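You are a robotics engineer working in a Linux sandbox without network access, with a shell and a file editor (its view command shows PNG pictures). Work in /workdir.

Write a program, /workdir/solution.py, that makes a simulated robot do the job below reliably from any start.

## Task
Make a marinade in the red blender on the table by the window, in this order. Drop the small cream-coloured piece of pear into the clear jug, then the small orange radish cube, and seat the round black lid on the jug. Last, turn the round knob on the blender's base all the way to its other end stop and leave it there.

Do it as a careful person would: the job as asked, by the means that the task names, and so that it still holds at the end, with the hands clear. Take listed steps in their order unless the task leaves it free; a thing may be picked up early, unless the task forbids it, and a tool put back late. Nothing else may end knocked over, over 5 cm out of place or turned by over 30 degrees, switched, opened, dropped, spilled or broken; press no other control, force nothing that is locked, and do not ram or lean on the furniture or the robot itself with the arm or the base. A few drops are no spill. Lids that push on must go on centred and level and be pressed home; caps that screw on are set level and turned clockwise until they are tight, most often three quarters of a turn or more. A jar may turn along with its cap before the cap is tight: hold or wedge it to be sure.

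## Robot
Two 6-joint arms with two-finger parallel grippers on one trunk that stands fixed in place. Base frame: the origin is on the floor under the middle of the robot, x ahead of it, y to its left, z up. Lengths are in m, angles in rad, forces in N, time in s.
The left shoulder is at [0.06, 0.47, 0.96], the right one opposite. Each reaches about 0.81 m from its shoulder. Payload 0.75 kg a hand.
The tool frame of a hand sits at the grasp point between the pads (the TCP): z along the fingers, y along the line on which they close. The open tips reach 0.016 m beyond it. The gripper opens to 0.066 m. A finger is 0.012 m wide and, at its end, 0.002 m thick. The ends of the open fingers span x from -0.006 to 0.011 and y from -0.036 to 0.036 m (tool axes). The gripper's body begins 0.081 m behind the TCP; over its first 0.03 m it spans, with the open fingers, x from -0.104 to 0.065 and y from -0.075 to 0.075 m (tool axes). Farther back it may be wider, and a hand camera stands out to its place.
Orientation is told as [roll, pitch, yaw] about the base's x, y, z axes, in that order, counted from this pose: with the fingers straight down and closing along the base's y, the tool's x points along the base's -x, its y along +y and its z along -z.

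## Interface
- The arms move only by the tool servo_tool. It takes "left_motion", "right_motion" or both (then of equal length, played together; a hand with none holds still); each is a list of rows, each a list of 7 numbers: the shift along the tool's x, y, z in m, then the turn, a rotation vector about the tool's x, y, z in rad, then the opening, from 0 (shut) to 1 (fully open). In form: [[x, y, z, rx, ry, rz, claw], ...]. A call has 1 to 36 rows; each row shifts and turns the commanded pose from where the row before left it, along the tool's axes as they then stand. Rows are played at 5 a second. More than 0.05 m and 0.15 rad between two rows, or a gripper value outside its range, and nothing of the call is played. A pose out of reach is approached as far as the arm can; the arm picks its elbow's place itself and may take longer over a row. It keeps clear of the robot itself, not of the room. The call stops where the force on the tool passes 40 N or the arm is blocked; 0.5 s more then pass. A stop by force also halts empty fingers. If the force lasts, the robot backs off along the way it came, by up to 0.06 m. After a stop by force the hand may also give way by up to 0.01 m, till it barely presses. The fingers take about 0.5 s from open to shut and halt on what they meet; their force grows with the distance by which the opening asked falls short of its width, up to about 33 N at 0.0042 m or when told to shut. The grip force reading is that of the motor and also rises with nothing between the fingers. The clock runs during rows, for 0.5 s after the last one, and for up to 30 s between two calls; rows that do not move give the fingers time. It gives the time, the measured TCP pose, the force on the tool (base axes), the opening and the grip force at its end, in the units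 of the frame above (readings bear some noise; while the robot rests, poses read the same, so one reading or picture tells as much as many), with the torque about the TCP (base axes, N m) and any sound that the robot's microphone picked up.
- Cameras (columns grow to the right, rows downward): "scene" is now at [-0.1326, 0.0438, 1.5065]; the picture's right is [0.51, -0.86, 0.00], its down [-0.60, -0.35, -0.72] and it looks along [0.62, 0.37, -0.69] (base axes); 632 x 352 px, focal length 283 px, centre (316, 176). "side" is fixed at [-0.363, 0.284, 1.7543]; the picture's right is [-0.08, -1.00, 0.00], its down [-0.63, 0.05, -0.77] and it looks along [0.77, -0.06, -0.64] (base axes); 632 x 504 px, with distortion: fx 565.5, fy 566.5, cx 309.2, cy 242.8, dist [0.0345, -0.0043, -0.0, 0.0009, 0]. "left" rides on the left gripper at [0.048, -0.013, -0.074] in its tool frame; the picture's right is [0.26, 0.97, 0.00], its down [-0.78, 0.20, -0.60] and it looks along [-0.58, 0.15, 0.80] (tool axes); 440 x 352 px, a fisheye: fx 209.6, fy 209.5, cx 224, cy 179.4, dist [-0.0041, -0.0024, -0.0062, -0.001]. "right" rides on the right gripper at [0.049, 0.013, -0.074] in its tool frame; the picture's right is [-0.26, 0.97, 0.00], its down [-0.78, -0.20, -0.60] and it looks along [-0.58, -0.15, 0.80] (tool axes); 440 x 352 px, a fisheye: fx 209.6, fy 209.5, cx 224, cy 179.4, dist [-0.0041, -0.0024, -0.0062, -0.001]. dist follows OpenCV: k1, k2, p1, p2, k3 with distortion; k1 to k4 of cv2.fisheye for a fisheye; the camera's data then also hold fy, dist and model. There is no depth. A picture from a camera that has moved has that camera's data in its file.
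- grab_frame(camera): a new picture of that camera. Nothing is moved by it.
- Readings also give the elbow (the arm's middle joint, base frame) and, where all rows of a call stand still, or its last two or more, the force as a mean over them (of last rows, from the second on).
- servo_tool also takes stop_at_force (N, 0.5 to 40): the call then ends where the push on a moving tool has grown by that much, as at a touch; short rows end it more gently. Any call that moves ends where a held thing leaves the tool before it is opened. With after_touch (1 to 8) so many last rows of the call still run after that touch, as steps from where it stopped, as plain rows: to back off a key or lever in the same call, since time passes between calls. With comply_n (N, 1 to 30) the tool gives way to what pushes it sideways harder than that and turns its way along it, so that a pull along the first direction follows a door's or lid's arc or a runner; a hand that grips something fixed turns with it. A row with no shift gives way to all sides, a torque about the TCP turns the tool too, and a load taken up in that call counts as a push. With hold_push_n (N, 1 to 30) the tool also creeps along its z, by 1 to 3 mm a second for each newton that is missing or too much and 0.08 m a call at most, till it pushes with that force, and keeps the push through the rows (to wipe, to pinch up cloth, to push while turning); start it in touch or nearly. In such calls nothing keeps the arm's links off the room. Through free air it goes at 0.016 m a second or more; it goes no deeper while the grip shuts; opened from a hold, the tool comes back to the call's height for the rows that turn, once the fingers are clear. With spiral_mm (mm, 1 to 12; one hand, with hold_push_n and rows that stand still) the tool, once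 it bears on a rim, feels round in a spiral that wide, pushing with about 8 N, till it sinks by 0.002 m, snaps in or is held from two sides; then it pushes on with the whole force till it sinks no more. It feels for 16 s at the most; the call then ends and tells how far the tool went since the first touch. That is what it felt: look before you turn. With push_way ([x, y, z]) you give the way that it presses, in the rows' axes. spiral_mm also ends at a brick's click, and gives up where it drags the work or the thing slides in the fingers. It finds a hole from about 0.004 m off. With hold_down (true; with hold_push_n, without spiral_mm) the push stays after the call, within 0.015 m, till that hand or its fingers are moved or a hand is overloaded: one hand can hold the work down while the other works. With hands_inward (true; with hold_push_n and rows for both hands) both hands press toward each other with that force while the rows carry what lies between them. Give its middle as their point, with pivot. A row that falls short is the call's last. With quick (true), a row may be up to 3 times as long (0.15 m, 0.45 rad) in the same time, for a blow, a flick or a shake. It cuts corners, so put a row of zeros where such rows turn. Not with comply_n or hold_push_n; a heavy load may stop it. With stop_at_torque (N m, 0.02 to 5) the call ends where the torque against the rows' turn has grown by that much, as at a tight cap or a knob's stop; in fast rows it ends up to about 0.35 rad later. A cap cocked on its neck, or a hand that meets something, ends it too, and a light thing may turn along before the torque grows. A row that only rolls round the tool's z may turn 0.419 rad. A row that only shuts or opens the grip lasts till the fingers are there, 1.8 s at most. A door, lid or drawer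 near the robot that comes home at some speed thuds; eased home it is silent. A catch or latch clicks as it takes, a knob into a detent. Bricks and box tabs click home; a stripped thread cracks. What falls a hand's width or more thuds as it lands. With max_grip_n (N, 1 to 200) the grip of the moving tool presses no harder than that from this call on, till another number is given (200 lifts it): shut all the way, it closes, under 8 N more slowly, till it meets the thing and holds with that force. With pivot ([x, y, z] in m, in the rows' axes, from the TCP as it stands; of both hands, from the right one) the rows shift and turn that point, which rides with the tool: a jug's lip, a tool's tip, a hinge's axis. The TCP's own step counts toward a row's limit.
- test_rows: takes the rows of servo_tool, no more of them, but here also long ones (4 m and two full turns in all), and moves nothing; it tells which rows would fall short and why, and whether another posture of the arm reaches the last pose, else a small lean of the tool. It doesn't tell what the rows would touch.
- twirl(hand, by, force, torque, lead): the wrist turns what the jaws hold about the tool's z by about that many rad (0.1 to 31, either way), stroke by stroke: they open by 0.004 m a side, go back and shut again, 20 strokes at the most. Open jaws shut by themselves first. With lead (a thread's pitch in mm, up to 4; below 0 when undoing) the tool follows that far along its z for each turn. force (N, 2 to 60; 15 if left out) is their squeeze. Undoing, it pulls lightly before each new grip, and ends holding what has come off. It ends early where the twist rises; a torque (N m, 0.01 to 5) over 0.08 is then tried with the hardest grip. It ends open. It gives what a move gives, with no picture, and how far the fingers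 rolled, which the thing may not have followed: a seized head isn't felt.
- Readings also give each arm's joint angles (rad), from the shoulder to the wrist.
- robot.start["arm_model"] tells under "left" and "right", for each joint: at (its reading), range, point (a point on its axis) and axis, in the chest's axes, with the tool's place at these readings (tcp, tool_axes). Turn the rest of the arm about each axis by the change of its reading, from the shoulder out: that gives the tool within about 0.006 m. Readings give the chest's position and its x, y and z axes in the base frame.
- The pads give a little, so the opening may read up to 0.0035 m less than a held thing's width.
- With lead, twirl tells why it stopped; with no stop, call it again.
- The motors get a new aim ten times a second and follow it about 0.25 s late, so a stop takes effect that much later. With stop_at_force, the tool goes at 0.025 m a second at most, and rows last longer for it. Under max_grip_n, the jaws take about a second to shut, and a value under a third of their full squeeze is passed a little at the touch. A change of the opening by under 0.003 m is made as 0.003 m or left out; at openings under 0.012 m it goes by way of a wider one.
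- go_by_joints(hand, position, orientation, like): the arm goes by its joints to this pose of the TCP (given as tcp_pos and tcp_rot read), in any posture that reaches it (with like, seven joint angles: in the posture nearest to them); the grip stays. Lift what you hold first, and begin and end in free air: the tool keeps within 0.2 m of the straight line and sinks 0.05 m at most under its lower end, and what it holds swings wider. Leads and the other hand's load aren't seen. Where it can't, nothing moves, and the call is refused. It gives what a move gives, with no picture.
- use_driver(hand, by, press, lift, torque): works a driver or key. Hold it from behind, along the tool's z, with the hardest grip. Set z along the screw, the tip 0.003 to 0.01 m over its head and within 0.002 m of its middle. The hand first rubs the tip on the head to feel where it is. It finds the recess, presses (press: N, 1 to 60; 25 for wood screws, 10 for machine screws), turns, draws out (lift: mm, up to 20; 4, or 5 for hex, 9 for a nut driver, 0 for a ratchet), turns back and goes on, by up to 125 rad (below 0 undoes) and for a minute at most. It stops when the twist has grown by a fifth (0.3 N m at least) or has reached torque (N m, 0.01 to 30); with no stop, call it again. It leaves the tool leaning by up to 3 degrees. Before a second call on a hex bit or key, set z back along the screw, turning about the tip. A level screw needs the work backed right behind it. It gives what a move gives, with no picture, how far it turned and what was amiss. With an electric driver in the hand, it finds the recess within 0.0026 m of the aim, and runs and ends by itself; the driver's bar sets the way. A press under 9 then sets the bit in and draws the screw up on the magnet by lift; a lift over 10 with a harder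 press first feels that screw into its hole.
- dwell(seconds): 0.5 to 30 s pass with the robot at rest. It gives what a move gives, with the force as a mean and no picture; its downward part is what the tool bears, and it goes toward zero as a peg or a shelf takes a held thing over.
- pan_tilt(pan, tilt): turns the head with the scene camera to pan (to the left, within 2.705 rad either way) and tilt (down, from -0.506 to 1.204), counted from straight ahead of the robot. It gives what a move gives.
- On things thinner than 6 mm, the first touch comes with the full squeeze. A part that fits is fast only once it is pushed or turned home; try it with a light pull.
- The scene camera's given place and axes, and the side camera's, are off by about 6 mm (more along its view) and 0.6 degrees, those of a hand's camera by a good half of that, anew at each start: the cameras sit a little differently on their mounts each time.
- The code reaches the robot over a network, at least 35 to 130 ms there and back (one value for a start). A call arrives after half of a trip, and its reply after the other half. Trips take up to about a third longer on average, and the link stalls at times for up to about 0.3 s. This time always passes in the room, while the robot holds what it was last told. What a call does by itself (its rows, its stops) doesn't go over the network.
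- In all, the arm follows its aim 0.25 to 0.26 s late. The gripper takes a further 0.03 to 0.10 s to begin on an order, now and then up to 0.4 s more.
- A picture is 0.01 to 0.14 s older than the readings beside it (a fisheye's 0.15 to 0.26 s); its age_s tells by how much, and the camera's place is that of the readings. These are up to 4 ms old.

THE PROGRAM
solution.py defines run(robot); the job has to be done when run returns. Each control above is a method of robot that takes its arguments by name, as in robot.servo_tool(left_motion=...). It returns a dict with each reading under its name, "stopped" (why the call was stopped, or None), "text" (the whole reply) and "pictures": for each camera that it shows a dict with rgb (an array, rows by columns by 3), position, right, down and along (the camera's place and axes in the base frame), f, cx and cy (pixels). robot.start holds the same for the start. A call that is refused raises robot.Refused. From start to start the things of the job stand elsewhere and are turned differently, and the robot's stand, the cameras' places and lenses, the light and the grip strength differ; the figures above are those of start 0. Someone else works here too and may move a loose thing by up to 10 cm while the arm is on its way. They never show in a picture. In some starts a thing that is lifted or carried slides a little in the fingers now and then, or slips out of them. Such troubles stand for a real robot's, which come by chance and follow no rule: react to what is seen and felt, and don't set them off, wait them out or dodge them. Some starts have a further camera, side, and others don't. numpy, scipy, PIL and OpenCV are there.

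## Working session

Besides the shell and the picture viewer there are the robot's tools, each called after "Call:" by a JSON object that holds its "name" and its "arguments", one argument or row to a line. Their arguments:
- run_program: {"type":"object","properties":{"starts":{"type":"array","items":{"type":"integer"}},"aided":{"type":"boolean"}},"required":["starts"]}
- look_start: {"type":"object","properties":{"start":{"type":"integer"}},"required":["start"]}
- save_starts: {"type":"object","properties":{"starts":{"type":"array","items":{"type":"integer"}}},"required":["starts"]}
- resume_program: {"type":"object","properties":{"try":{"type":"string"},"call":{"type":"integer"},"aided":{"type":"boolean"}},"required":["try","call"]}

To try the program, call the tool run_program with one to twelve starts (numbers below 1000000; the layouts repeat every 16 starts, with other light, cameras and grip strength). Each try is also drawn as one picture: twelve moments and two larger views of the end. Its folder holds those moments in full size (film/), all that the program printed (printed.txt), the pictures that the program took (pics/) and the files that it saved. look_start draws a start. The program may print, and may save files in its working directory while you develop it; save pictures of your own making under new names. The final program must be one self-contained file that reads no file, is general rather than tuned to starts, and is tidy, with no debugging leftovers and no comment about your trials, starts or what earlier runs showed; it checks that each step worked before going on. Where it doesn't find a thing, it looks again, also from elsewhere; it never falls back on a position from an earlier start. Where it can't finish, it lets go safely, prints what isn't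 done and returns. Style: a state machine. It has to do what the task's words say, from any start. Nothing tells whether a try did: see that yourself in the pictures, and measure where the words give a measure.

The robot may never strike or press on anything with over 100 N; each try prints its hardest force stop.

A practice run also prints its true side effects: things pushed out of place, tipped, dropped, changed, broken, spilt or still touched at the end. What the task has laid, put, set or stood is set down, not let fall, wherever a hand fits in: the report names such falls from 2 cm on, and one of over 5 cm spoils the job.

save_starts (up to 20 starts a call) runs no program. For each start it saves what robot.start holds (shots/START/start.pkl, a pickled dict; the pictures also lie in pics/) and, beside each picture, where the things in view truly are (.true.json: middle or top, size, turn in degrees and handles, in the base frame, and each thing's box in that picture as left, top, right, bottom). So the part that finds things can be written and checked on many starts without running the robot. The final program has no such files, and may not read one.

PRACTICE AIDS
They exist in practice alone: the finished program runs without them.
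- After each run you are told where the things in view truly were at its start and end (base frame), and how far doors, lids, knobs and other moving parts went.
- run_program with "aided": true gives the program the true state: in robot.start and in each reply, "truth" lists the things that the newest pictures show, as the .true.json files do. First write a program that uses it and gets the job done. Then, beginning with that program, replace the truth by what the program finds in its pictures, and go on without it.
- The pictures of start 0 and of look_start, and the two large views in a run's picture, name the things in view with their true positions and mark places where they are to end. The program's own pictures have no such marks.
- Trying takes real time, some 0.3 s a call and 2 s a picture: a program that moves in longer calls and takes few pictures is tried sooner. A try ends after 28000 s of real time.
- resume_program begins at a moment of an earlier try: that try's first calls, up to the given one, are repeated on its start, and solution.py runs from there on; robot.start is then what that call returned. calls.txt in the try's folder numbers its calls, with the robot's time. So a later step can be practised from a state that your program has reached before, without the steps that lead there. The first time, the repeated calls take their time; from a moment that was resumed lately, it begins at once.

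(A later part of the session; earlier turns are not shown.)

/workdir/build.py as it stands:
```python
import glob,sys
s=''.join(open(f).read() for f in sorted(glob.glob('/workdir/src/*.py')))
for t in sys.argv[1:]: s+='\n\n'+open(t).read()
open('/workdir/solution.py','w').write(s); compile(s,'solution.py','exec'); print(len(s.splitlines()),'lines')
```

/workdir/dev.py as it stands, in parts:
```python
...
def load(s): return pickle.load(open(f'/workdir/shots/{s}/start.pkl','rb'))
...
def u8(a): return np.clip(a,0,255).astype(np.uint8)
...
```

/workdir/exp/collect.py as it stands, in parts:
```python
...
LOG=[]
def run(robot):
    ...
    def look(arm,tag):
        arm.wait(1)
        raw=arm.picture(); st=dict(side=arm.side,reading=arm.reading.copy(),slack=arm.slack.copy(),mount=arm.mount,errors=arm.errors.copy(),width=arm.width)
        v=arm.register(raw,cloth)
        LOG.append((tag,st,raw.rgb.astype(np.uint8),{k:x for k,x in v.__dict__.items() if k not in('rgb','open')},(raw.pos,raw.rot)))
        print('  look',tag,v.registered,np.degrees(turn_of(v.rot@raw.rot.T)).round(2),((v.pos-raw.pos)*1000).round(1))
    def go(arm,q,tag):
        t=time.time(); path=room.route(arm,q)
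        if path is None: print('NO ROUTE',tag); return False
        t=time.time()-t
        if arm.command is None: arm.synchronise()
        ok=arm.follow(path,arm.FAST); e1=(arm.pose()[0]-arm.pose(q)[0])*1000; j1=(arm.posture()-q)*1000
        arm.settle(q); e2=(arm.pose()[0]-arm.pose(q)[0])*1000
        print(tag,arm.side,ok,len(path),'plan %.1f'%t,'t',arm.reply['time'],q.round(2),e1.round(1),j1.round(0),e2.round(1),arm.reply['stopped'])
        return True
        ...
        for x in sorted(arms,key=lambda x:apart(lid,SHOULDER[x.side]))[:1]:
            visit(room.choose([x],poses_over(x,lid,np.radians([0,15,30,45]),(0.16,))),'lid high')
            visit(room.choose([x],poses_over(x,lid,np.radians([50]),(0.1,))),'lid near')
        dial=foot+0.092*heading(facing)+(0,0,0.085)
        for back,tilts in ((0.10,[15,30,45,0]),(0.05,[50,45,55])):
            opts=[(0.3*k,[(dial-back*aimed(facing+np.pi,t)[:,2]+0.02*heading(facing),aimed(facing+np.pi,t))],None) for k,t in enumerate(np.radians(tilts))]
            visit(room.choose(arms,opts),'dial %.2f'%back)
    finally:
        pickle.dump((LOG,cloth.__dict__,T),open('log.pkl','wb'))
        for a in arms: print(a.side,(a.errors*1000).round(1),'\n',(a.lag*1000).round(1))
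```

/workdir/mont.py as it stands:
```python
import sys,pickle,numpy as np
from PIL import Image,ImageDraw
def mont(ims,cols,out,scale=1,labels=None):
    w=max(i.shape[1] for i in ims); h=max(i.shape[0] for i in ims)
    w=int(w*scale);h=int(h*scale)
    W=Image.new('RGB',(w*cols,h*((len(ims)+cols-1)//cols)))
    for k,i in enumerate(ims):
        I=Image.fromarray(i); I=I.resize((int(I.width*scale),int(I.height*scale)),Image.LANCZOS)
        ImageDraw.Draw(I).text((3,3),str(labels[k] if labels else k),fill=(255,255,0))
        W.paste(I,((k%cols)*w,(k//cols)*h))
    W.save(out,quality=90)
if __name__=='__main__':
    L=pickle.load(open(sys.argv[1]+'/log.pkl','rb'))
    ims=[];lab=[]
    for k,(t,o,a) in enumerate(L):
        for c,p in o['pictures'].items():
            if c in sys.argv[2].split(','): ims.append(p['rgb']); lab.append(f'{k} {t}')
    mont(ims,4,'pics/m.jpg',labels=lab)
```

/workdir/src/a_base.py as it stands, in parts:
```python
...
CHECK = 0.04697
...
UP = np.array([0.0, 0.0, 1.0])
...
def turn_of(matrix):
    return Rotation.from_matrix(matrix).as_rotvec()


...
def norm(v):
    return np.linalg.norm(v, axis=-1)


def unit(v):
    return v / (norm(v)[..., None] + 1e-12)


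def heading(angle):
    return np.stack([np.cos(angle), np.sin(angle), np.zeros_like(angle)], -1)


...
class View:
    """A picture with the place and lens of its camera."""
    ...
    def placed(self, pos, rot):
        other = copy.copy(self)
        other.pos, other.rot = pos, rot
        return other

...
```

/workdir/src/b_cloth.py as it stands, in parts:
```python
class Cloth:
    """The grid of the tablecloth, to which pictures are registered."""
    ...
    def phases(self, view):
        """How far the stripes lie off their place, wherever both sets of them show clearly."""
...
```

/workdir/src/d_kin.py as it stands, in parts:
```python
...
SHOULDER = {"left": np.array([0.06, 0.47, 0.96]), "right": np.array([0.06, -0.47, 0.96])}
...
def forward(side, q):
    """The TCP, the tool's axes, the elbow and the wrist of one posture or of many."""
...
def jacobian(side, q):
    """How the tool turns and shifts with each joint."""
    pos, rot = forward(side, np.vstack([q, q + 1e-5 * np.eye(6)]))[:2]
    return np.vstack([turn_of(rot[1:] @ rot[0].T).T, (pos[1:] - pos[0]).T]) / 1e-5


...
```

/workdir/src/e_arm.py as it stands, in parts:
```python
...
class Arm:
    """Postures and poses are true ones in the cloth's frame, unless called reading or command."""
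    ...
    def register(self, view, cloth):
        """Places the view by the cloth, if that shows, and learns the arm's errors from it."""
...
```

```bash
cd /workdir && python3 - <<'EOF'
s=open('exp/collect.py').read()
s=s.replace("LOG=[]\n","""LOG=[]; LAGS=[]
_f=Arm.follow
def _follow(self,path,pace,**k):
    r0=self.reading.copy(); d=_f(self,path,pace,**k)
    if d: LAGS.append((self.side,r0,self.reading.copy(),self.command.copy(),self.way.copy()))
    return d
Arm.follow=_follow
""").replace("pickle.dump((LOG,cloth","pickle.dump(LAGS,open('lags.pkl','wb')); pickle.dump((LOG,cloth")
s=s.replace("        print('  look'","        if not v.registered: print('  look'").replace("        print(tag,arm.side,ok","        if not ok or norm(e1)>10: print(tag,arm.side,ok").replace("        for a in arms: print(a.side,(a.errors","        for a in []: print(a.side,(a.errors")
open('exp/collect.py','w').write(s)
EOF
python3 build.py exp/collect.py
cat >> dev.py <<'EOF'
def mkview(rgb,d):
    v=View.__new__(View); v.__dict__.update(d); v.rgb=rgb.astype(np.float32); v.open=np.zeros(rgb.shape[:2],np.float32); v.open[2:-2,2:-2]=1; return v
def runlog(r):
    L,c,T=pickle.load(open(f'{r}/log.pkl','rb')); cl=Cloth.__new__(Cloth); cl.__dict__.update(c)
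    return [(t,st,mkview(rgb,d)) for t,st,rgb,d,raw in L],cl,T
EOF
python3 - <<'EOF'
from dev import *
ims=[];lab=[]
for r in ('007_start1','007_start6'):
    L,cl,T=runlog('runs/'+r)
    for t,st,v in L: ims.append(u8(v.rgb)); lab.append(r[4:]+' '+t)
mont(ims,5,'pics/m.jpg',scale=0.85,labels=lab)
EOF
```

```text
834 lines
```

View /workdir/pics/m.jpg

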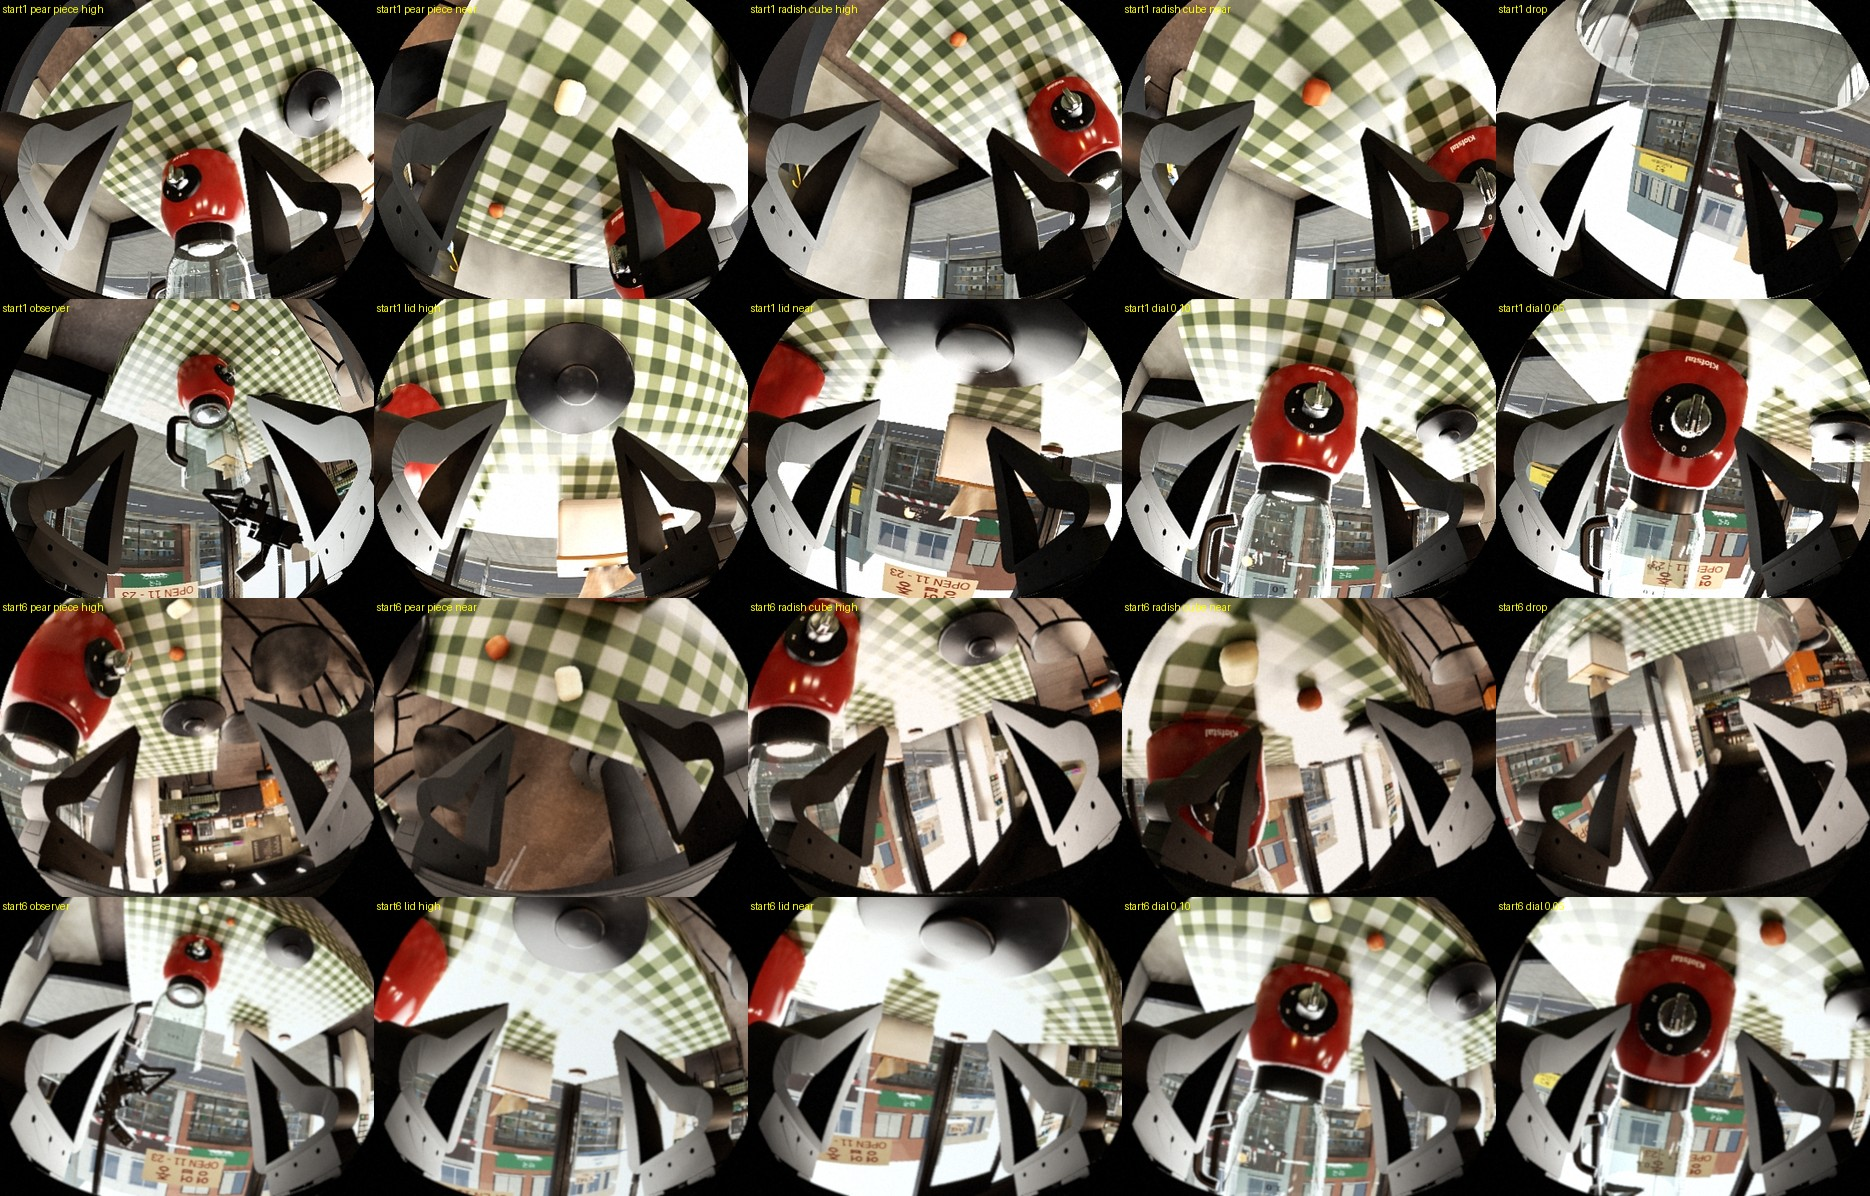

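Call:
{"name": "run_program", "arguments": {
  "starts": [16,18,3,4,5,7,24,9,10,11,13,14],
  "aided": true
}}

```text
start 16: the program ran to its end; ended at 81 s after 56 calls; force stops 0; side effects: none; picture: runs/008_start16/film.png
truly, at the start (base frame, m): pear piece middle [0.291, 0.122, 0.759], turned -16.0 degrees; blender jug middle [0.511, 0.121, 1.003], turned -85.0 degrees; radish cube middle [0.362, 0.113, 0.76], turned 23.0 degrees; blender lid middle [0.354, 0.336, 0.769], turned 72.0 degrees; blender speed dial middle [0.416, 0.137, 0.835], turned to 0.0 degrees (shut 0.0, open 120.0)
truly, at the end (base frame, m): pear piece middle [0.291, 0.122, 0.759], turned -16.0 degrees; blender jug middle [0.511, 0.121, 1.003], turned -85.0 degrees; radish cube middle [0.362, 0.113, 0.76], turned 23.0 degrees; blender lid middle [0.354, 0.336, 0.769], turned 72.0 degrees; blender speed dial middle [0.416, 0.137, 0.835], turned to 0.0 degrees (shut 0.0, open 120.0); blender drive middle [0.508, 0.146, 0.896], turned to 0.0 degrees (shut 0.0, open 180.0); blender middle [0.508, 0.146, 0.825], turned -85.0 degrees
truly, parts that move: blender speed dial turns from 0 (shut) to 120 (open) degrees: 0 at the start, 0 to 0 on the way, 0 at the end; blender drive turns from 0 (shut) to 180 (open) degrees: 0 at the start, 0 to 0 on the way, 0 at the end

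start 18: the program ran to its end; ended at 74 s after 48 calls; force stops 0; side effects: none; picture: runs/008_start18/film.png
truly, at the start (base frame, m): pear piece middle [0.294, 0.178, 0.759], turned -164.0 degrees; blender jug middle [0.515, 0.08, 1.003], turned -93.0 degrees; radish cube middle [0.352, 0.074, 0.76], turned 13.0 degrees; blender lid middle [0.493, 0.302, 0.769], turned -160.0 degrees; blender speed dial middle [0.424, 0.11, 0.835], turned to 0.0 degrees (shut 0.0, open 120.0)
truly, at the end (base frame, m): pear piece middle [0.294, 0.178, 0.759], turned -164.0 degrees; blender jug middle [0.515, 0.08, 1.003], turned -93.0 degrees; radish cube middle [0.352, 0.074, 0.76], turned 13.0 degrees; blender lid middle [0.493, 0.302, 0.769], turned -160.0 degrees; blender speed dial middle [0.424, 0.11, 0.835], turned to 0.0 degrees (shut 0.0, open 120.0); blender drive middle [0.517, 0.105, 0.896], turned to 0.0 degrees (shut 0.0, open 180.0); blender middle [0.517, 0.105, 0.825], turned -93.0 degrees
truly, parts that move: blender speed dial turns from 0 (shut) to 120 (open) degrees: 0 at the start, 0 to 0 on the way, 0 at the end; blender drive turns from 0 (shut) to 180 (open) degrees: 0 at the start, 0 to 0 on the way, 0 at the end
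  look drop False [0. 0. 0.] [0. 0. 0.]

start 3: the program ran to its end; ended at 75 s after 50 calls; force stops 0; side effects: none; picture: runs/008_start3/film.png
truly, at the start (base frame, m): pear piece middle [0.329, 0.139, 0.759], turned -96.0 degrees; blender jug middle [0.458, 0.071, 1.003], turned -91.0 degrees; radish cube middle [0.336, -0.052, 0.76], turned -120.0 degrees; blender lid middle [0.366, 0.342, 0.769], turned -28.0 degrees; blender speed dial middle [0.365, 0.097, 0.835], turned to 0.0 degrees (shut 0.0, open 120.0)
truly, at the end (base frame, m): pear piece middle [0.329, 0.139, 0.759], turned -96.0 degrees; blender jug middle [0.458, 0.071, 1.003], turned -91.0 degrees; radish cube middle [0.336, -0.052, 0.76], turned -120.0 degrees; blender lid middle [0.366, 0.342, 0.769], turned -28.0 degrees; blender speed dial middle [0.365, 0.097, 0.835], turned to 0.0 degrees (shut 0.0, open 120.0); blender middle [0.458, 0.096, 0.825], turned -91.0 degrees
truly, parts that move: blender speed dial turns from 0 (shut) to 120 (open) degrees: 0 at the start, 0 to 0 on the way, 0 at the end; blender drive turns from 0 (shut) to 180 (open) degrees: 0 at the start, 0 to 0 on the way, 0 at the end
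  look pear piece near False [0. 0. 0.] [0. 0. 0.]
  look radish cube near False [0. 0. 0.] [0. 0. 0.]

start 4: the program ran to its end; ended at 89 s after 55 calls; force stops 0; side effects: none; picture: runs/008_start4/film.png
truly, at the start (base frame, m): pear piece middle [0.31, 0.127, 0.759], turned -140.0 degrees; blender jug middle [0.453, 0.052, 1.003], turned -97.0 degrees; radish cube middle [0.327, 0.078, 0.76], turned -154.0 degrees; blender lid middle [0.403, 0.323, 0.769], turned -118.0 degrees; blender speed dial middle [0.364, 0.087, 0.835], turned to 0.0 degrees (shut 0.0, open 120.0)
truly, at the end (base frame, m): pear piece middle [0.31, 0.127, 0.759], turned -140.0 degrees; blender jug middle [0.453, 0.052, 1.003], turned -97.0 degrees; radish cube middle [0.327, 0.078, 0.76], turned -154.0 degrees; blender lid middle [0.403, 0.323, 0.769], turned -118.0 degrees; blender speed dial middle [0.364, 0.087, 0.835], turned to 0.0 degrees (shut 0.0, open 120.0); blender drive middle [0.456, 0.077, 0.896], turned to 0.0 degrees (shut 0.0, open 180.0); blender middle [0.456, 0.077, 0.825], turned -97.0 degrees
truly, parts that move: blender speed dial turns from 0 (shut) to 120 (open) degrees: 0 at the start, 0 to 0 on the way, 0 at the end; blender drive turns from 0 (shut) to 180 (open) degrees: 0 at the start, 0 to 0 on the way, 0 at the end
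  look pear piece near False [0. 0. 0.] [0. 0. 0.]
  look radish cube near False [0. 0. 0.] [0. 0. 0.]
  look dial 0.10 False [0. 0. 0.] [0. 0. 0.]

start 5: the program ran to its end; ended at 75 s after 50 calls; force stops 0; side effects: none; picture: runs/008_start5/film.png
truly, at the start (base frame, m): pear piece middle [0.302, 0.121, 0.759], turned 3.0 degrees; blender jug middle [0.467, 0.098, 1.003], turned -83.0 degrees; radish cube middle [0.295, -0.03, 0.76], turned 129.0 degrees; blender lid middle [0.317, 0.335, 0.769], turned 89.0 degrees; blender speed dial middle [0.372, 0.113, 0.835], turned to 0.0 degrees (shut 0.0, open 120.0)
truly, at the end (base frame, m): pear piece middle [0.302, 0.121, 0.759], turned 3.0 degrees; blender jug middle [0.467, 0.098, 1.003], turned -83.0 degrees; radish cube middle [0.295, -0.03, 0.76], turned 129.0 degrees; blender lid middle [0.329, 0.256, 0.769], turned 89.0 degrees; blender speed dial middle [0.372, 0.113, 0.835], turned to 0.0 degrees (shut 0.0, open 120.0); blender middle [0.464, 0.123, 0.825], turned -83.0 degrees
truly, parts that move: blender speed dial turns from 0 (shut) to 120 (open) degrees: 0 at the start, 0 to 0 on the way, 0 at the end; blender drive turns from 0 (shut) to 180 (open) degrees: 0 at the start, 0 to 0 on the way, 0 at the end

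start 7: the program ran to its end; ended at 81 s after 59 calls; force stops 0; side effects: none; picture: runs/008_start7/film.png
truly, at the start (base frame, m): pear piece middle [0.297, 0.079, 0.759], turned 81.0 degrees; blender jug middle [0.584, 0.075, 1.003], turned -90.0 degrees; radish cube middle [0.357, -0.035, 0.76], turned 63.0 degrees; blender lid middle [0.336, 0.303, 0.769], turned -7.0 degrees; blender speed dial middle [0.491, 0.1, 0.835], turned to 0.0 degrees (shut 0.0, open 120.0)
truly, at the end (base frame, m): pear piece middle [0.297, 0.079, 0.759], turned 81.0 degrees; blender jug middle [0.584, 0.075, 1.003], turned -90.0 degrees; radish cube middle [0.357, -0.035, 0.76], turned 63.0 degrees; blender lid middle [0.336, 0.303, 0.769], turned -7.0 degrees; blender speed dial middle [0.491, 0.1, 0.835], turned to 0.0 degrees (shut 0.0, open 120.0); blender drive middle [0.584, 0.1, 0.896], turned to 0.0 degrees (shut 0.0, open 180.0); blender middle [0.584, 0.1, 0.825], turned -90.0 degrees; cloth napkin middle [0.813, 0.078, 0.751], its own corners [[0.858, 0.158, 0.751], [0.857, 0.157, 0.752], [0.852, -0.002, 0.751], [0.854, -0.001, 0.751]], 52% lying open
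truly, parts that move: blender speed dial turns from 0 (shut) to 120 (open) degrees: 0 at the start, 0 to 0 on the way, 0 at the end; blender drive turns from 0 (shut) to 180 (open) degrees: 0 at the start, 0 to 0 on the way, 0 at the end
  look drop False [0. 0. 0.] [0. 0. 0.]

start 24: the program ran to its end; ended at 69 s after 46 calls; force stops 0; side effects: none; picture: runs/008_start24/film.png
truly, at the start (base frame, m): pear piece middle [0.256, 0.281, 0.759], turned -82.0 degrees; blender jug middle [0.52, 0.206, 1.003], turned -83.0 degrees; radish cube middle [0.351, 0.026, 0.76], turned -39.0 degrees; blender lid middle [0.413, 0.534, 0.769], turned -54.0 degrees; blender speed dial middle [0.425, 0.219, 0.835], turned to 0.0 degrees (shut 0.0, open 120.0); blender drive middle [0.517, 0.23, 0.896], turned to 0.0 degrees (shut 0.0, open 180.0)
truly, at the end (base frame, m): pear piece middle [0.256, 0.281, 0.759], turned -82.0 degrees; blender jug middle [0.52, 0.206, 1.003], turned -83.0 degrees; radish cube middle [0.351, 0.026, 0.76], turned -39.0 degrees; blender lid middle [0.413, 0.534, 0.769], turned -54.0 degrees; blender speed dial middle [0.425, 0.219, 0.835], turned to 0.0 degrees (shut 0.0, open 120.0); blender drive middle [0.517, 0.23, 0.896], turned to 0.0 degrees (shut 0.0, open 180.0); blender middle [0.517, 0.23, 0.825], turned -83.0 degrees
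truly, parts that move: blender speed dial turns from 0 (shut) to 120 (open) degrees: 0 at the start, 0 to 0 on the way, 0 at the end; blender drive turns from 0 (shut) to 180 (open) degrees: 0 at the start, 0 to 0 on the way, 0 at the end; window table call bell button slides from 0 (shut) to 2 (open) mm: -0 at the start, -0 to -0 on the way, -0 at the end
  look radish cube near False [0. 0. 0.] [0. 0. 0.]

start 9: the program ran to its end; ended at 80 s after 54 calls; force stops 0; side effects: none; picture: runs/008_start9/film.png
truly, at the start (base frame, m): pear piece middle [0.346, 0.143, 0.759], turned 28.0 degrees; blender jug middle [0.552, 0.146, 1.003], turned -84.0 degrees; radish cube middle [0.366, -0.045, 0.76], turned -89.0 degrees; blender lid middle [0.309, 0.358, 0.769], turned -5.0 degrees; blender speed dial middle [0.457, 0.162, 0.835], turned to 0.0 degrees (shut 0.0, open 120.0)
truly, at the end (base frame, m): pear piece middle [0.346, 0.143, 0.759], turned 28.0 degrees; blender jug middle [0.552, 0.146, 1.003], turned -84.0 degrees; radish cube middle [0.366, -0.045, 0.76], turned -89.0 degrees; blender lid middle [0.309, 0.358, 0.769], turned -5.0 degrees; blender speed dial middle [0.457, 0.162, 0.835], turned to 0.0 degrees (shut 0.0, open 120.0); blender drive middle [0.549, 0.171, 0.896], turned to 0.0 degrees (shut 0.0, open 180.0); blender middle [0.549, 0.171, 0.825], turned -84.0 degrees
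truly, parts that move: blender speed dial turns from 0 (shut) to 120 (open) degrees: 0 at the start, 0 to 0 on the way, 0 at the end; blender drive turns from 0 (shut) to 180 (open) degrees: 0 at the start, 0 to 0 on the way, 0 at the end

start 10: the program ran to its end; ended at 86 s after 56 calls; force stops 0; side effects: none; picture: runs/008_start10/film.png
truly, at the start (base frame, m): pear piece middle [0.356, -0.001, 0.759], turned 73.0 degrees; blender jug middle [0.549, 0.084, 1.003], turned -92.0 degrees; radish cube middle [0.402, 0.185, 0.76], turned 128.0 degrees; blender lid middle [0.365, 0.319, 0.769], turned 102.0 degrees; blender speed dial middle [0.457, 0.112, 0.835], turned to 0.0 degrees (shut 0.0, open 120.0)
truly, at the end (base frame, m): pear piece middle [0.356, -0.001, 0.759], turned 73.0 degrees; blender jug middle [0.549, 0.084, 1.003], turned -92.0 degrees; radish cube middle [0.402, 0.185, 0.76], turned 128.0 degrees; blender lid middle [0.365, 0.319, 0.769], turned 102.0 degrees; blender speed dial middle [0.457, 0.112, 0.835], turned to 0.0 degrees (shut 0.0, open 120.0); blender middle [0.55, 0.109, 0.825], turned -92.0 degrees; cloth napkin middle [0.831, 0.079, 0.751], its own corners [[0.878, 0.157, 0.751], [0.878, 0.156, 0.752], [0.868, -0.002, 0.751], [0.87, -0.002, 0.751]], 52% lying open
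truly, parts that move: blender speed dial turns from 0 (shut) to 120 (open) degrees: 0 at the start, 0 to 0 on the way, 0 at the end; blender drive turns from 0 (shut) to 180 (open) degrees: 0 at the start, 0 to 0 on the way, 0 at the end

start 11: the program ran to its end; ended at 83 s after 55 calls; force stops 0; side effects: none; picture: runs/008_start11/film.png
truly, at the start (base frame, m): pear piece middle [0.273, 0.038, 0.759], turned 165.0 degrees; blender jug middle [0.5, 0.075, 1.003], turned -92.0 degrees; radish cube middle [0.309, -0.093, 0.76], turned -87.0 degrees; blender lid middle [0.409, 0.432, 0.769], turned -165.0 degrees; blender speed dial middle [0.409, 0.104, 0.835], turned to 0.0 degrees (shut 0.0, open 120.0)
truly, at the end (base frame, m): pear piece middle [0.273, 0.038, 0.759], turned 165.0 degrees; blender jug middle [0.5, 0.075, 1.003], turned -92.0 degrees; radish cube middle [0.309, -0.093, 0.76], turned -87.0 degrees; blender lid middle [0.409, 0.432, 0.769], turned -165.0 degrees; blender speed dial middle [0.409, 0.104, 0.835], turned to 0.0 degrees (shut 0.0, open 120.0); blender middle [0.501, 0.1, 0.825], turned -92.0 degrees; cloth napkin middle [0.773, 0.069, 0.751], its own corners [[0.821, 0.147, 0.751], [0.82, 0.146, 0.752], [0.81, -0.013, 0.751], [0.811, -0.012, 0.751]], 52% lying open
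truly, parts that move: blender speed dial turns from 0 (shut) to 120 (open) degrees: 0 at the start, 0 to 0 on the way, 0 at the end
  look drop False [0. 0. 0.] [0. 0. 0.]

start 13: the program ran to its end; ended at 84 s after 53 calls; force stops 0; side effects: none; picture: runs/008_start13/film.png
truly, at the start (base frame, m): pear piece middle [0.314, 0.184, 0.759], turned -122.0 degrees; blender jug middle [0.433, 0.107, 1.003], turned -91.0 degrees; radish cube middle [0.301, 0.003, 0.76], turned -153.0 degrees; blender lid middle [0.363, 0.407, 0.769], turned -34.0 degrees; blender speed dial middle [0.341, 0.133, 0.835], turned to 0.0 degrees (shut 0.0, open 120.0); blender drive middle [0.434, 0.132, 0.896], turned to 0.0 degrees (shut 0.0, open 180.0)
truly, at the end (base frame, m): pear piece middle [0.314, 0.184, 0.759], turned -122.0 degrees; blender jug middle [0.433, 0.107, 1.003], turned -91.0 degrees; radish cube middle [0.301, 0.003, 0.76], turned -153.0 degrees; blender lid middle [0.363, 0.407, 0.769], turned -34.0 degrees; blender speed dial middle [0.341, 0.133, 0.835], turned to 0.0 degrees (shut 0.0, open 120.0); blender middle [0.434, 0.132, 0.825], turned -91.0 degrees
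truly, parts that move: blender speed dial turns from 0 (shut) to 120 (open) degrees: 0 at the start, 0 to 0 on the way, 0 at the end; blender drive turns from 0 (shut) to 180 (open) degrees: 0 at the start, 0 to 0 on the way, 0 at the end
  look pear piece near False [0. 0. 0.] [0. 0. 0.]

start 14: the program ran to its end; ended at 75 s after 48 calls; force stops 0; side effects: none; picture: runs/008_start14/film.png
truly, at the start (base frame, m): pear piece middle [0.294, 0.059, 0.759], turned -31.0 degrees; blender jug middle [0.47, 0.106, 1.003], turned -88.0 degrees; radish cube middle [0.36, 0.032, 0.76], turned 96.0 degrees; blender lid middle [0.472, 0.354, 0.769], turned 42.0 degrees; blender speed dial middle [0.376, 0.129, 0.835], turned to 0.0 degrees (shut 0.0, open 120.0)
truly, at the end (base frame, m): pear piece middle [0.294, 0.059, 0.759], turned -31.0 degrees; blender jug middle [0.47, 0.106, 1.003], turned -88.0 degrees; radish cube middle [0.36, 0.032, 0.76], turned 96.0 degrees; blender lid middle [0.439, 0.303, 0.769], turned 41.0 degrees; blender speed dial middle [0.376, 0.129, 0.835], turned to 0.0 degrees (shut 0.0, open 120.0); blender middle [0.469, 0.131, 0.825], turned -88.0 degrees
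truly, parts that move: blender speed dial turns from 0 (shut) to 120 (open) degrees: 0 at the start, 0 to 0 on the way, 0 at the end; blender drive turns from 0 (shut) to 180 (open) degrees: 0 at the start, 0 to 0 on the way, 0 at the end; window table call bell button slides from 0 (shut) to 2 (open) mm: -0 at the start, -0 to -0 on the way, -0 at the end
  look pear piece near False [0. 0. 0.] [0. 0. 0.]
  look radish cube high False [0. 0. 0.] [0. 0. 0.]
  look drop False [0. 0. 0.] [0. 0. 0.]
```

```bash
cd /workdir
python3 - <<'EOF'
from dev import *
ims=[];lab=[]
for r in sorted(glob.glob('runs/00[78]_*')):
    L,cl,T=runlog(r)
    for t,st,v in L:
        if not v.registered and 'drop' not in t:
            ims.append(u8(v.rgb)); lab.append(r[9:]+' '+t)
            p,ph,clear,fp=cl.phases(v); print(lab[-1],clear.sum(),np.median(np.abs(ph[clear]),0)*CHECK/6.28*1000 if clear.any() else '')
mont(ims,4,'pics/m.jpg',scale=0.85,labels=lab)
D=[d for r in sorted(glob.glob('runs/008_*')) for d in [(r,)+x for x in pickle.load(open(r+'/lags.pkl','rb'))]]
import matplotlib; matplotlib.use('Agg'); import matplotlib.pyplot as plt
f,ax=plt.subplots(2,3,figsize=(16,9)); ax=ax.ravel()
for r,side,r0,r1,c,w in D:
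    p,R,e,wr=forward(side,r1); s=SHOULDER[side]; h=heading(r1[0]); com=wr+0.09*R[:,2]
    tau=[(com-s)@h,((com-s)@h*0.6+(e-s)@h*0.4),(com-e)@h,np.cross(com-wr,UP)@unit(wr-e),np.cross(com-wr,UP)@(jacobian(side,r1)[:3,4]),np.cross(R[:,0],UP)@R[:,2]]
    for j in range(6):
        if abs(r1[j]-r0[j])>0.02: ax[j].plot(tau[j],(r1[j]-c[j])*1000,'.',color='rb'[w[j]])
plt.tight_layout(); plt.savefig('pics/p.png',dpi=80)
EOF
```

```text
start6 radish cube near 24 [12.7919 10.066 ]
start13 pear piece near 96 [ 8.457  15.0663]
start14 pear piece near 79 [3.4725 4.185 ]
start14 radish cube high 87 [2.5077 6.2461]
start24 radish cube near 92 [6.4667 2.1576]
start3 pear piece near 28 [8.5234 2.0427]
start3 radish cube near 58 [5.2413 0.7738]
start4 pear piece near 8 [ 9.2803 17.1793]
start4 radish cube near 19 [6.9565 8.8357]
start4 dial 0.10 113 [3.2406 2.0169]Traceback (most recent call last):
  File "<stdin>", line 11, in <module>
ModuleNotFoundError: No module named 'matplotlib'
```

View /workdir/pics/m.jpg

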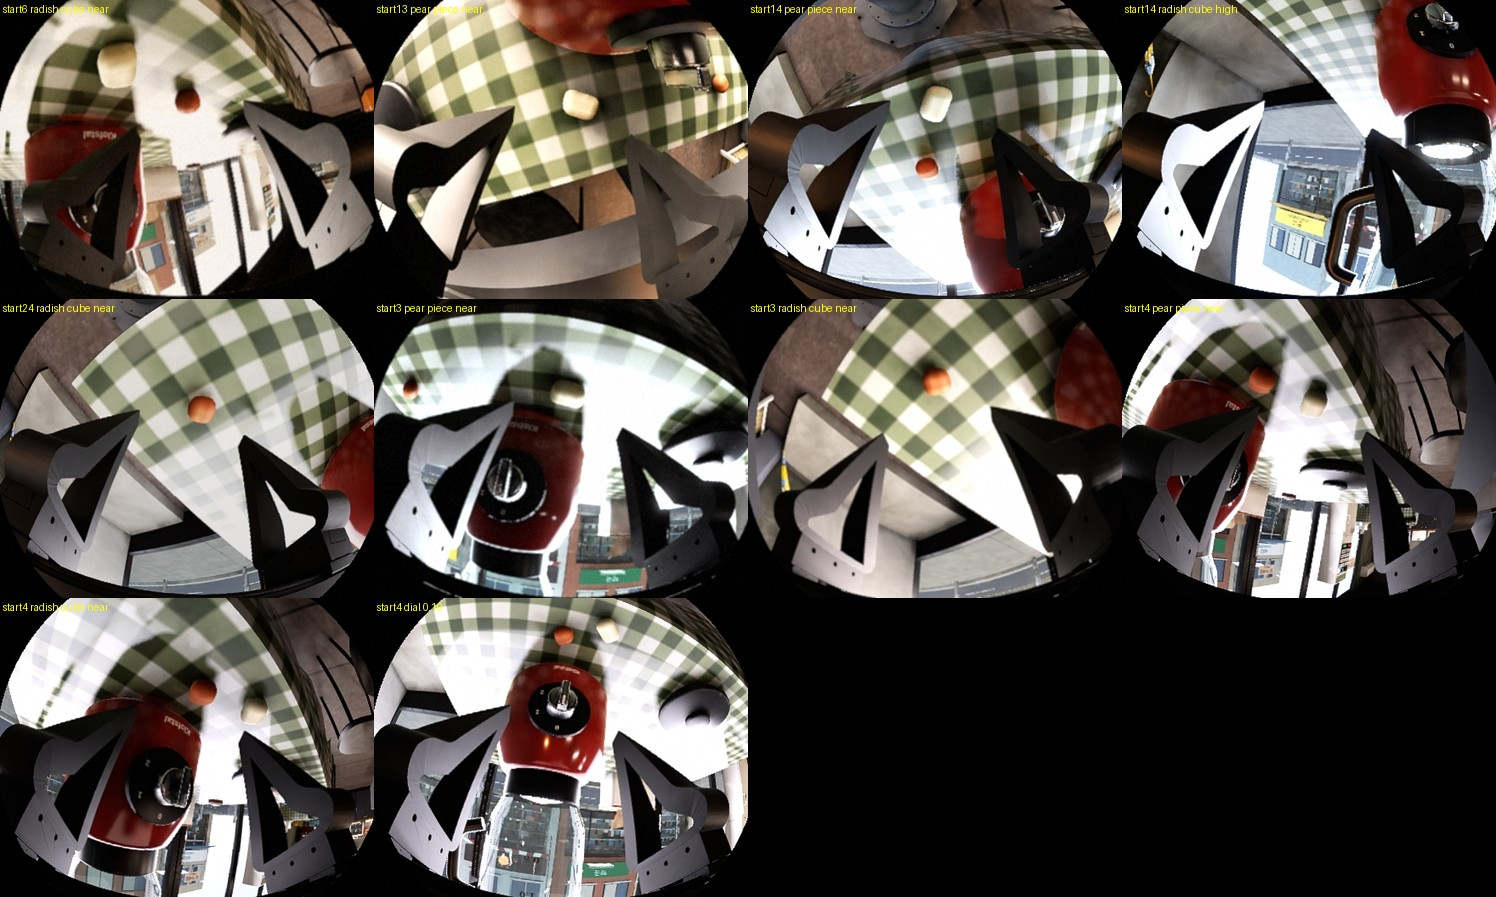

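View /workdir/pics/p.png

```text
The path /workdir/pics/p.png does not exist. Please provide a valid path.
```

```bash
cd /workdir && cat > t_reg.py <<'EOF'
from dev import *
for r in ['runs/008_start13','runs/008_start14','runs/008_start24','runs/008_start3','runs/008_start4']:
    L0=pickle.load(open(r+'/log.pkl','rb'))[0]
    L,cl,T=runlog(r); print(r)
    for (t,st,v),l in zip(L,L0):
        raw=v.placed(*l[4])
        f=cl.register(raw,np.diag([0.03]*3+[0.01]*3)**2)
        n=cl.phases(f[0] if f else v)[2].sum()
        print('  %-18s'%t,st['side'],int(v.registered),n,'was',np.degrees(turn_of(v.rot@raw.rot.T)).round(1),((v.pos-raw.pos)*1000).round(1),'loose',*((np.degrees(f[1][:3]).round(1),(f[1][3:]*1000).round(1),(np.sqrt(np.diag(f[2]))*1000).round(1)) if f else [None]))
EOF
python3 t_reg.py
```

```text
runs/008_start13
  pear piece high    left 1 128 was [ 4.  -0.5 -3.2] [ 6.5  6.  -9.7] loose [ 4.  -0.2 -3.4] [ 8.4  7.4 -7.7] [5.1 7.6 5.6 2.5 2.4 2.6]
  pear piece near    left 0 96 was [0. 0. 0.] [0. 0. 0.] loose None
  radish cube high   left 1 120 was [ 0.3  0.8 -1.1] [-1.4  6.9  6.6] loose [ 0.6  0.5 -1.3] [-2.8  6.3  5.8] [16.7 15.3  6.5  4.4  5.1  3.1]
  radish cube near   left 1 55 was [-0.2  0.6  0. ] [5.1 2.  1.7] loose [0.3 0.2 0.2] [4.6 0.5 0.5] [19.8 20.8  9.8  3.2  3.5  2.7]
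  drop               left 1 538 was [0.4 0.1 0.7] [ 2.5  1.2 -0.5] loose [0.4 0.4 0.6] [4.9 2.  0.8] [4.1 4.7 2.8 2.  2.7 1.8]
  observer           right 1 666 was [-1.  -0.2  4.6] [ 7.4 -5.8  4.5] loose [-1.  -0.2  4.6] [ 7.5 -5.8  4.8] [1.7 2.7 1.4 1.4 0.9 1.7]
  lid high           left 1 432 was [-0.7  0.8 -0.1] [ 1.7 -5.5 -2.5] loose [-0.8  1.  -0.1] [ 2.5 -5.1 -1.9] [2.  2.  1.3 0.6 0.7 0.5]
  lid near           left 1 206 was [0.5 0.2 0.7] [ 1.2  1.9 -0.2] loose [0.6 0.2 1. ] [ 2.8 -0.3 -0.4] [2.2 2.5 4.6 1.2 1.8 1. ]
  dial 0.10          left 1 267 was [ 0.1 -0.4  0.4] [ 2.5 -0.5  1.8] loose [ 0.1 -0.3  0.4] [ 2.6 -0.8  1.9] [1.6 2.5 2.1 0.8 0.9 0.7]
  dial 0.05          left 1 127 was [ 0.   0.1 -0.1] [ 0.1  0.2 -0.4] loose [ 0.1  0.2 -0.1] [ 0.8  0.1 -0.2] [4.2 5.5 6.1 1.4 2.8 1.5]
runs/008_start14
  pear piece high    left 1 179 was [-0.3 -2.2 -2.4] [ 2.4 -7.9  4.4] loose [-0.2 -2.1 -2.4] [ 2.7 -8.4  4.6] [5.2 5.7 3.  1.6 2.1 1.3]
  pear piece near    left 0 79 was [0. 0. 0.] [0. 0. 0.] loose None
  radish cube high   left 0 87 was [0. 0. 0.] [0. 0. 0.] loose None
  radish cube near   left 1 97 was [ 0.5  0.2 -0.3] [ 0.3  2.4 -0.4] loose [ 0.5  0.7 -0.4] [ 2.   2.2 -0.4] [ 8.7 15.9  3.3  2.7  1.9  0.6]
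  drop               left 0 266 was [0. 0. 0.] [0. 0. 0.] loose [-0.4  1.6  0.4] [ 1.5 -0.9 -8.8] [5.  6.4 5.7 2.4 4.4 3.9]
  observer           right 1 725 was [-1.5  0.8 -0.3] [12.5 -5.  -7.4] loose [-1.5  0.8 -0.3] [12.6 -5.  -7.3] [1.8 2.1 1.3 1.1 1.  1.4]
  lid high           left 1 466 was [0.9 0.8 0.8] [ 3.4 -3.5 -2. ] loose [0.9 0.8 0.9] [ 4.  -4.1 -2. ] [1.6 2.1 1.6 0.7 0.7 0.6]
  lid near           left 1 349 was [-0.2  0.3 -0.1] [-1.5  0.5 -4.5] loose [-0.2  0.2 -0.1] [-1.4  0.6 -5.1] [2.  2.5 5.3 1.1 2.1 0.9]
  dial 0.10          left 1 358 was [-0.2 -0.3 -0.1] [-0.5 -1.7  3.4] loose [-0.2 -0.3 -0.1] [-0.5 -1.6  3.5] [1.6 2.6 1.9 0.8 0.9 0.7]
  dial 0.05          left 1 110 was [ 0.2  0.2 -0.1] [-0.6  0.3 -1.7] loose [ 0.2  0.1 -0.1] [-0.6  0.  -2.3] [2.5 3.9 5.4 1.6 2.5 1.4]
runs/008_start24
  pear piece high    left 1 553 was [ 0.   1.1 -0.3] [-1.5  6.2  3.1] loose [ 0.   1.1 -0.3] [-1.5  6.2  3.1] [1.4 2.2 1.3 0.6 0.7 0.7]
  pear piece near    left 1 215 was [-0.2  0.2  0.5] [ 0.6 -2.7  1.9] loose [-0.1  0.2  0.6] [ 0.9 -3.3  1.9] [1.9 2.2 2.1 0.7 0.8 0.6]
  radish cube high   left 1 245 was [ 0.2 -0.2  0.2] [2.2 3.2 1.9] loose [ 0.  -0.5  0.1] [1.1 4.6 1.2] [9.  4.3 2.6 1.2 2.8 1.2]
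  radish cube near   left 0 80 was [0. 0. 0.] [0. 0. 0.] loose [-0.4  0.5 -0.5] [-3.9 -0.5 -2.9] [ 9.4 11.4  5.3  1.8  1.9  1.3]
  drop               left 1 461 was [ 0.3 -0.  -0.3] [ 2.4 -0.5 -3.9] loose [ 0.3 -0.5 -0.3] [ 0.2 -0.1 -7.6] [4.4 4.8 3.1 2.  2.9 1.9]
  observer           right 1 749 was [5.1 2.5 0.9] [ 1.4 -1.   2.6] loose [5.2 2.5 0.9] [ 1.5 -1.1  2.4] [1.5 2.6 1.4 1.7 0.8 1.2]
  lid high           left 1 437 was [ 0.1 -0.1  0.1] [-1.2 -1.4  0. ] loose [ 0.1 -0.2  0.1] [-1.3 -1.9 -0.1] [2.4 1.9 1.2 0.6 0.9 0.4]
  lid near           left 1 238 was [-0.1 -0.1  0.1] [-1.1 -0.4 -0.9] loose [-0.  -0.2  0.2] [-1.1 -0.9 -1.7] [2.3 3.3 6.4 1.4 2.4 1.4]
  dial 0.10          left 1 352 was [-0.6 -0.1 -0.7] [-3.  -5.3  3.3] loose [-0.7 -0.1 -0.7] [-3.2 -5.2  3.3] [1.6 3.2 1.9 0.8 0.8 0.8]
  dial 0.05          left 1 185 was [0.6 0.1 0.1] [-1.4  2.2 -2.2] loose [0.6 0.  0.1] [-1.6  2.2 -2.5] [2.3 3.2 4.2 1.  1.6 0.9]
runs/008_start3
  pear piece high    left 1 134 was [-0.9 -0.5  0.4] [-2.3 10.5  4.9] loose [-1.  -0.5  0.4] [-2.2 10.7  4.9] [5.5 7.5 5.5 2.5 2.6 2. ]
  pear piece near    left 0 28 was [0. 0. 0.] [0. 0. 0.] loose None
  radish cube high   right 1 163 was [ 1.   4.7 -4.9] [-7.3  1.2  9. ] loose [ 1.   4.6 -4.9] [-7.9  1.3  8.8] [ 3.8 10.7  3.2  3.1  1.3  2.1]
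  radish cube near   right 0 53 was [0. 0. 0.] [0. 0. 0.] loose [-0.2 -0.1 -0.3] [ 5.7 -0.7 -2.4] [19.4 20.7  8.5  3.4  3.4  1.7]
  drop               right 1 547 was [-0.3  0.2 -0.5] [ 6.1 -3.6 -4.9] loose [-0.1  0.3 -0.3] [ 8.9 -5.  -6.6] [3.4 3.9 4.3 3.6 2.  2.4]
  observer           left 1 511 was [-0.2  0.9 -1.1] [-1.5 -3.  -0.8] loose [-0.2  0.9 -1.1] [-1.2 -3.5 -0.6] [2.4 3.6 1.5 1.8 1.7 1.1]
  lid high           left 1 335 was [-0.1 -0.1 -0.3] [ 0.1 -3.   1.1] loose [-0.1 -0.1 -0.3] [ 0.1 -2.8  1.1] [2.2 3.4 1.5 0.9 0.9 0.4]
  lid near           left 1 79 was [0.4 0.2 0.2] [-3.2  2.4 -2.1] loose [0.5 0.3 0.2] [-3.4  2.7 -1.6] [4.5 5.1 6.2 1.2 2.2 1.5]
  dial 0.10          left 1 127 was [-0.4 -0.1 -0.3] [-1.9 -2.3  0.6] loose [-0.4 -0.2 -0.3] [-2.4 -2.1  0.5] [2.2 3.6 2.8 1.  1.2 1. ]
  dial 0.05          left 1 60 was [ 0.   0.2 -0. ] [-0.7  0.2 -1.4] loose [ 0.2  0.  -0.2] [-1.5  0.5 -3.2] [ 9.2 10.4  9.2  2.2  4.9  2.6]
runs/008_start4
  pear piece high    left 1 197 was [ 1.7 -5.  -3.6] [-11.5  -0.3   1.7] loose [ 1.7 -5.2 -3.4] [-12.8  -1.3   0.4] [4.  4.3 3.1 1.3 2.  1.7]
  pear piece near    left 0 8 was [0. 0. 0.] [0. 0. 0.] loose None
  radish cube high   left 1 135 was [ 0.5  0.7 -0.5] [-3.3 -0.1 -5.7] loose [ 0.2  0.6 -0.5] [-3.5  1.1 -6.7] [8.  6.8 4.6 1.9 2.6 3.7]
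  radish cube near   left 0 19 was [0. 0. 0.] [0. 0. 0.] loose None
  drop               left 1 140 was [-0.3 -0.2  0. ] [ 0.6 -1.1  0.5] loose [-0.3 -0.3  0.1] [ 0.7 -1.3 -0.8] [8.  9.9 8.2 4.  6.4 5.6]
  observer           right 1 588 was [1.4 0.6 3.4] [-9.9 -3.6 -0.5] loose [1.4 0.6 3.4] [-10.   -3.6  -0.8] [1.6 2.9 1.4 1.5 0.9 1.7]
  lid high           left 1 403 was [ 0.7 -0.2  0.7] [-4.3  0.7  2.9] loose [ 0.7 -0.2  0.7] [-4.4  0.6  2.8] [2.3 1.8 1.4 0.6 0.9 0.5]
  lid near           left 1 223 was [ 0.1 -0.3  0.2] [ 0.4  1.  -0.7] loose [ 0.1 -0.5  0.3] [ 0.3  0.9 -2.1] [2.5 3.  5.8 1.6 2.3 1.4]
  dial 0.10          left 0 100 was [0. 0. 0.] [0. 0. 0.] loose [ 0.3 -0.3 -0.3] [-4.7 -1.9 -2.4] [3.  5.6 3.2 1.4 1.7 1.3]
  dial 0.05          left 1 61 was [ 0.1  0.3 -0.3] [-2.8 -1.6 -2.2] loose [ 0.4  0.  -0.3] [-3.8 -3.  -5.1] [13.1  9.2 12.   4.6  6.   4.7]
```

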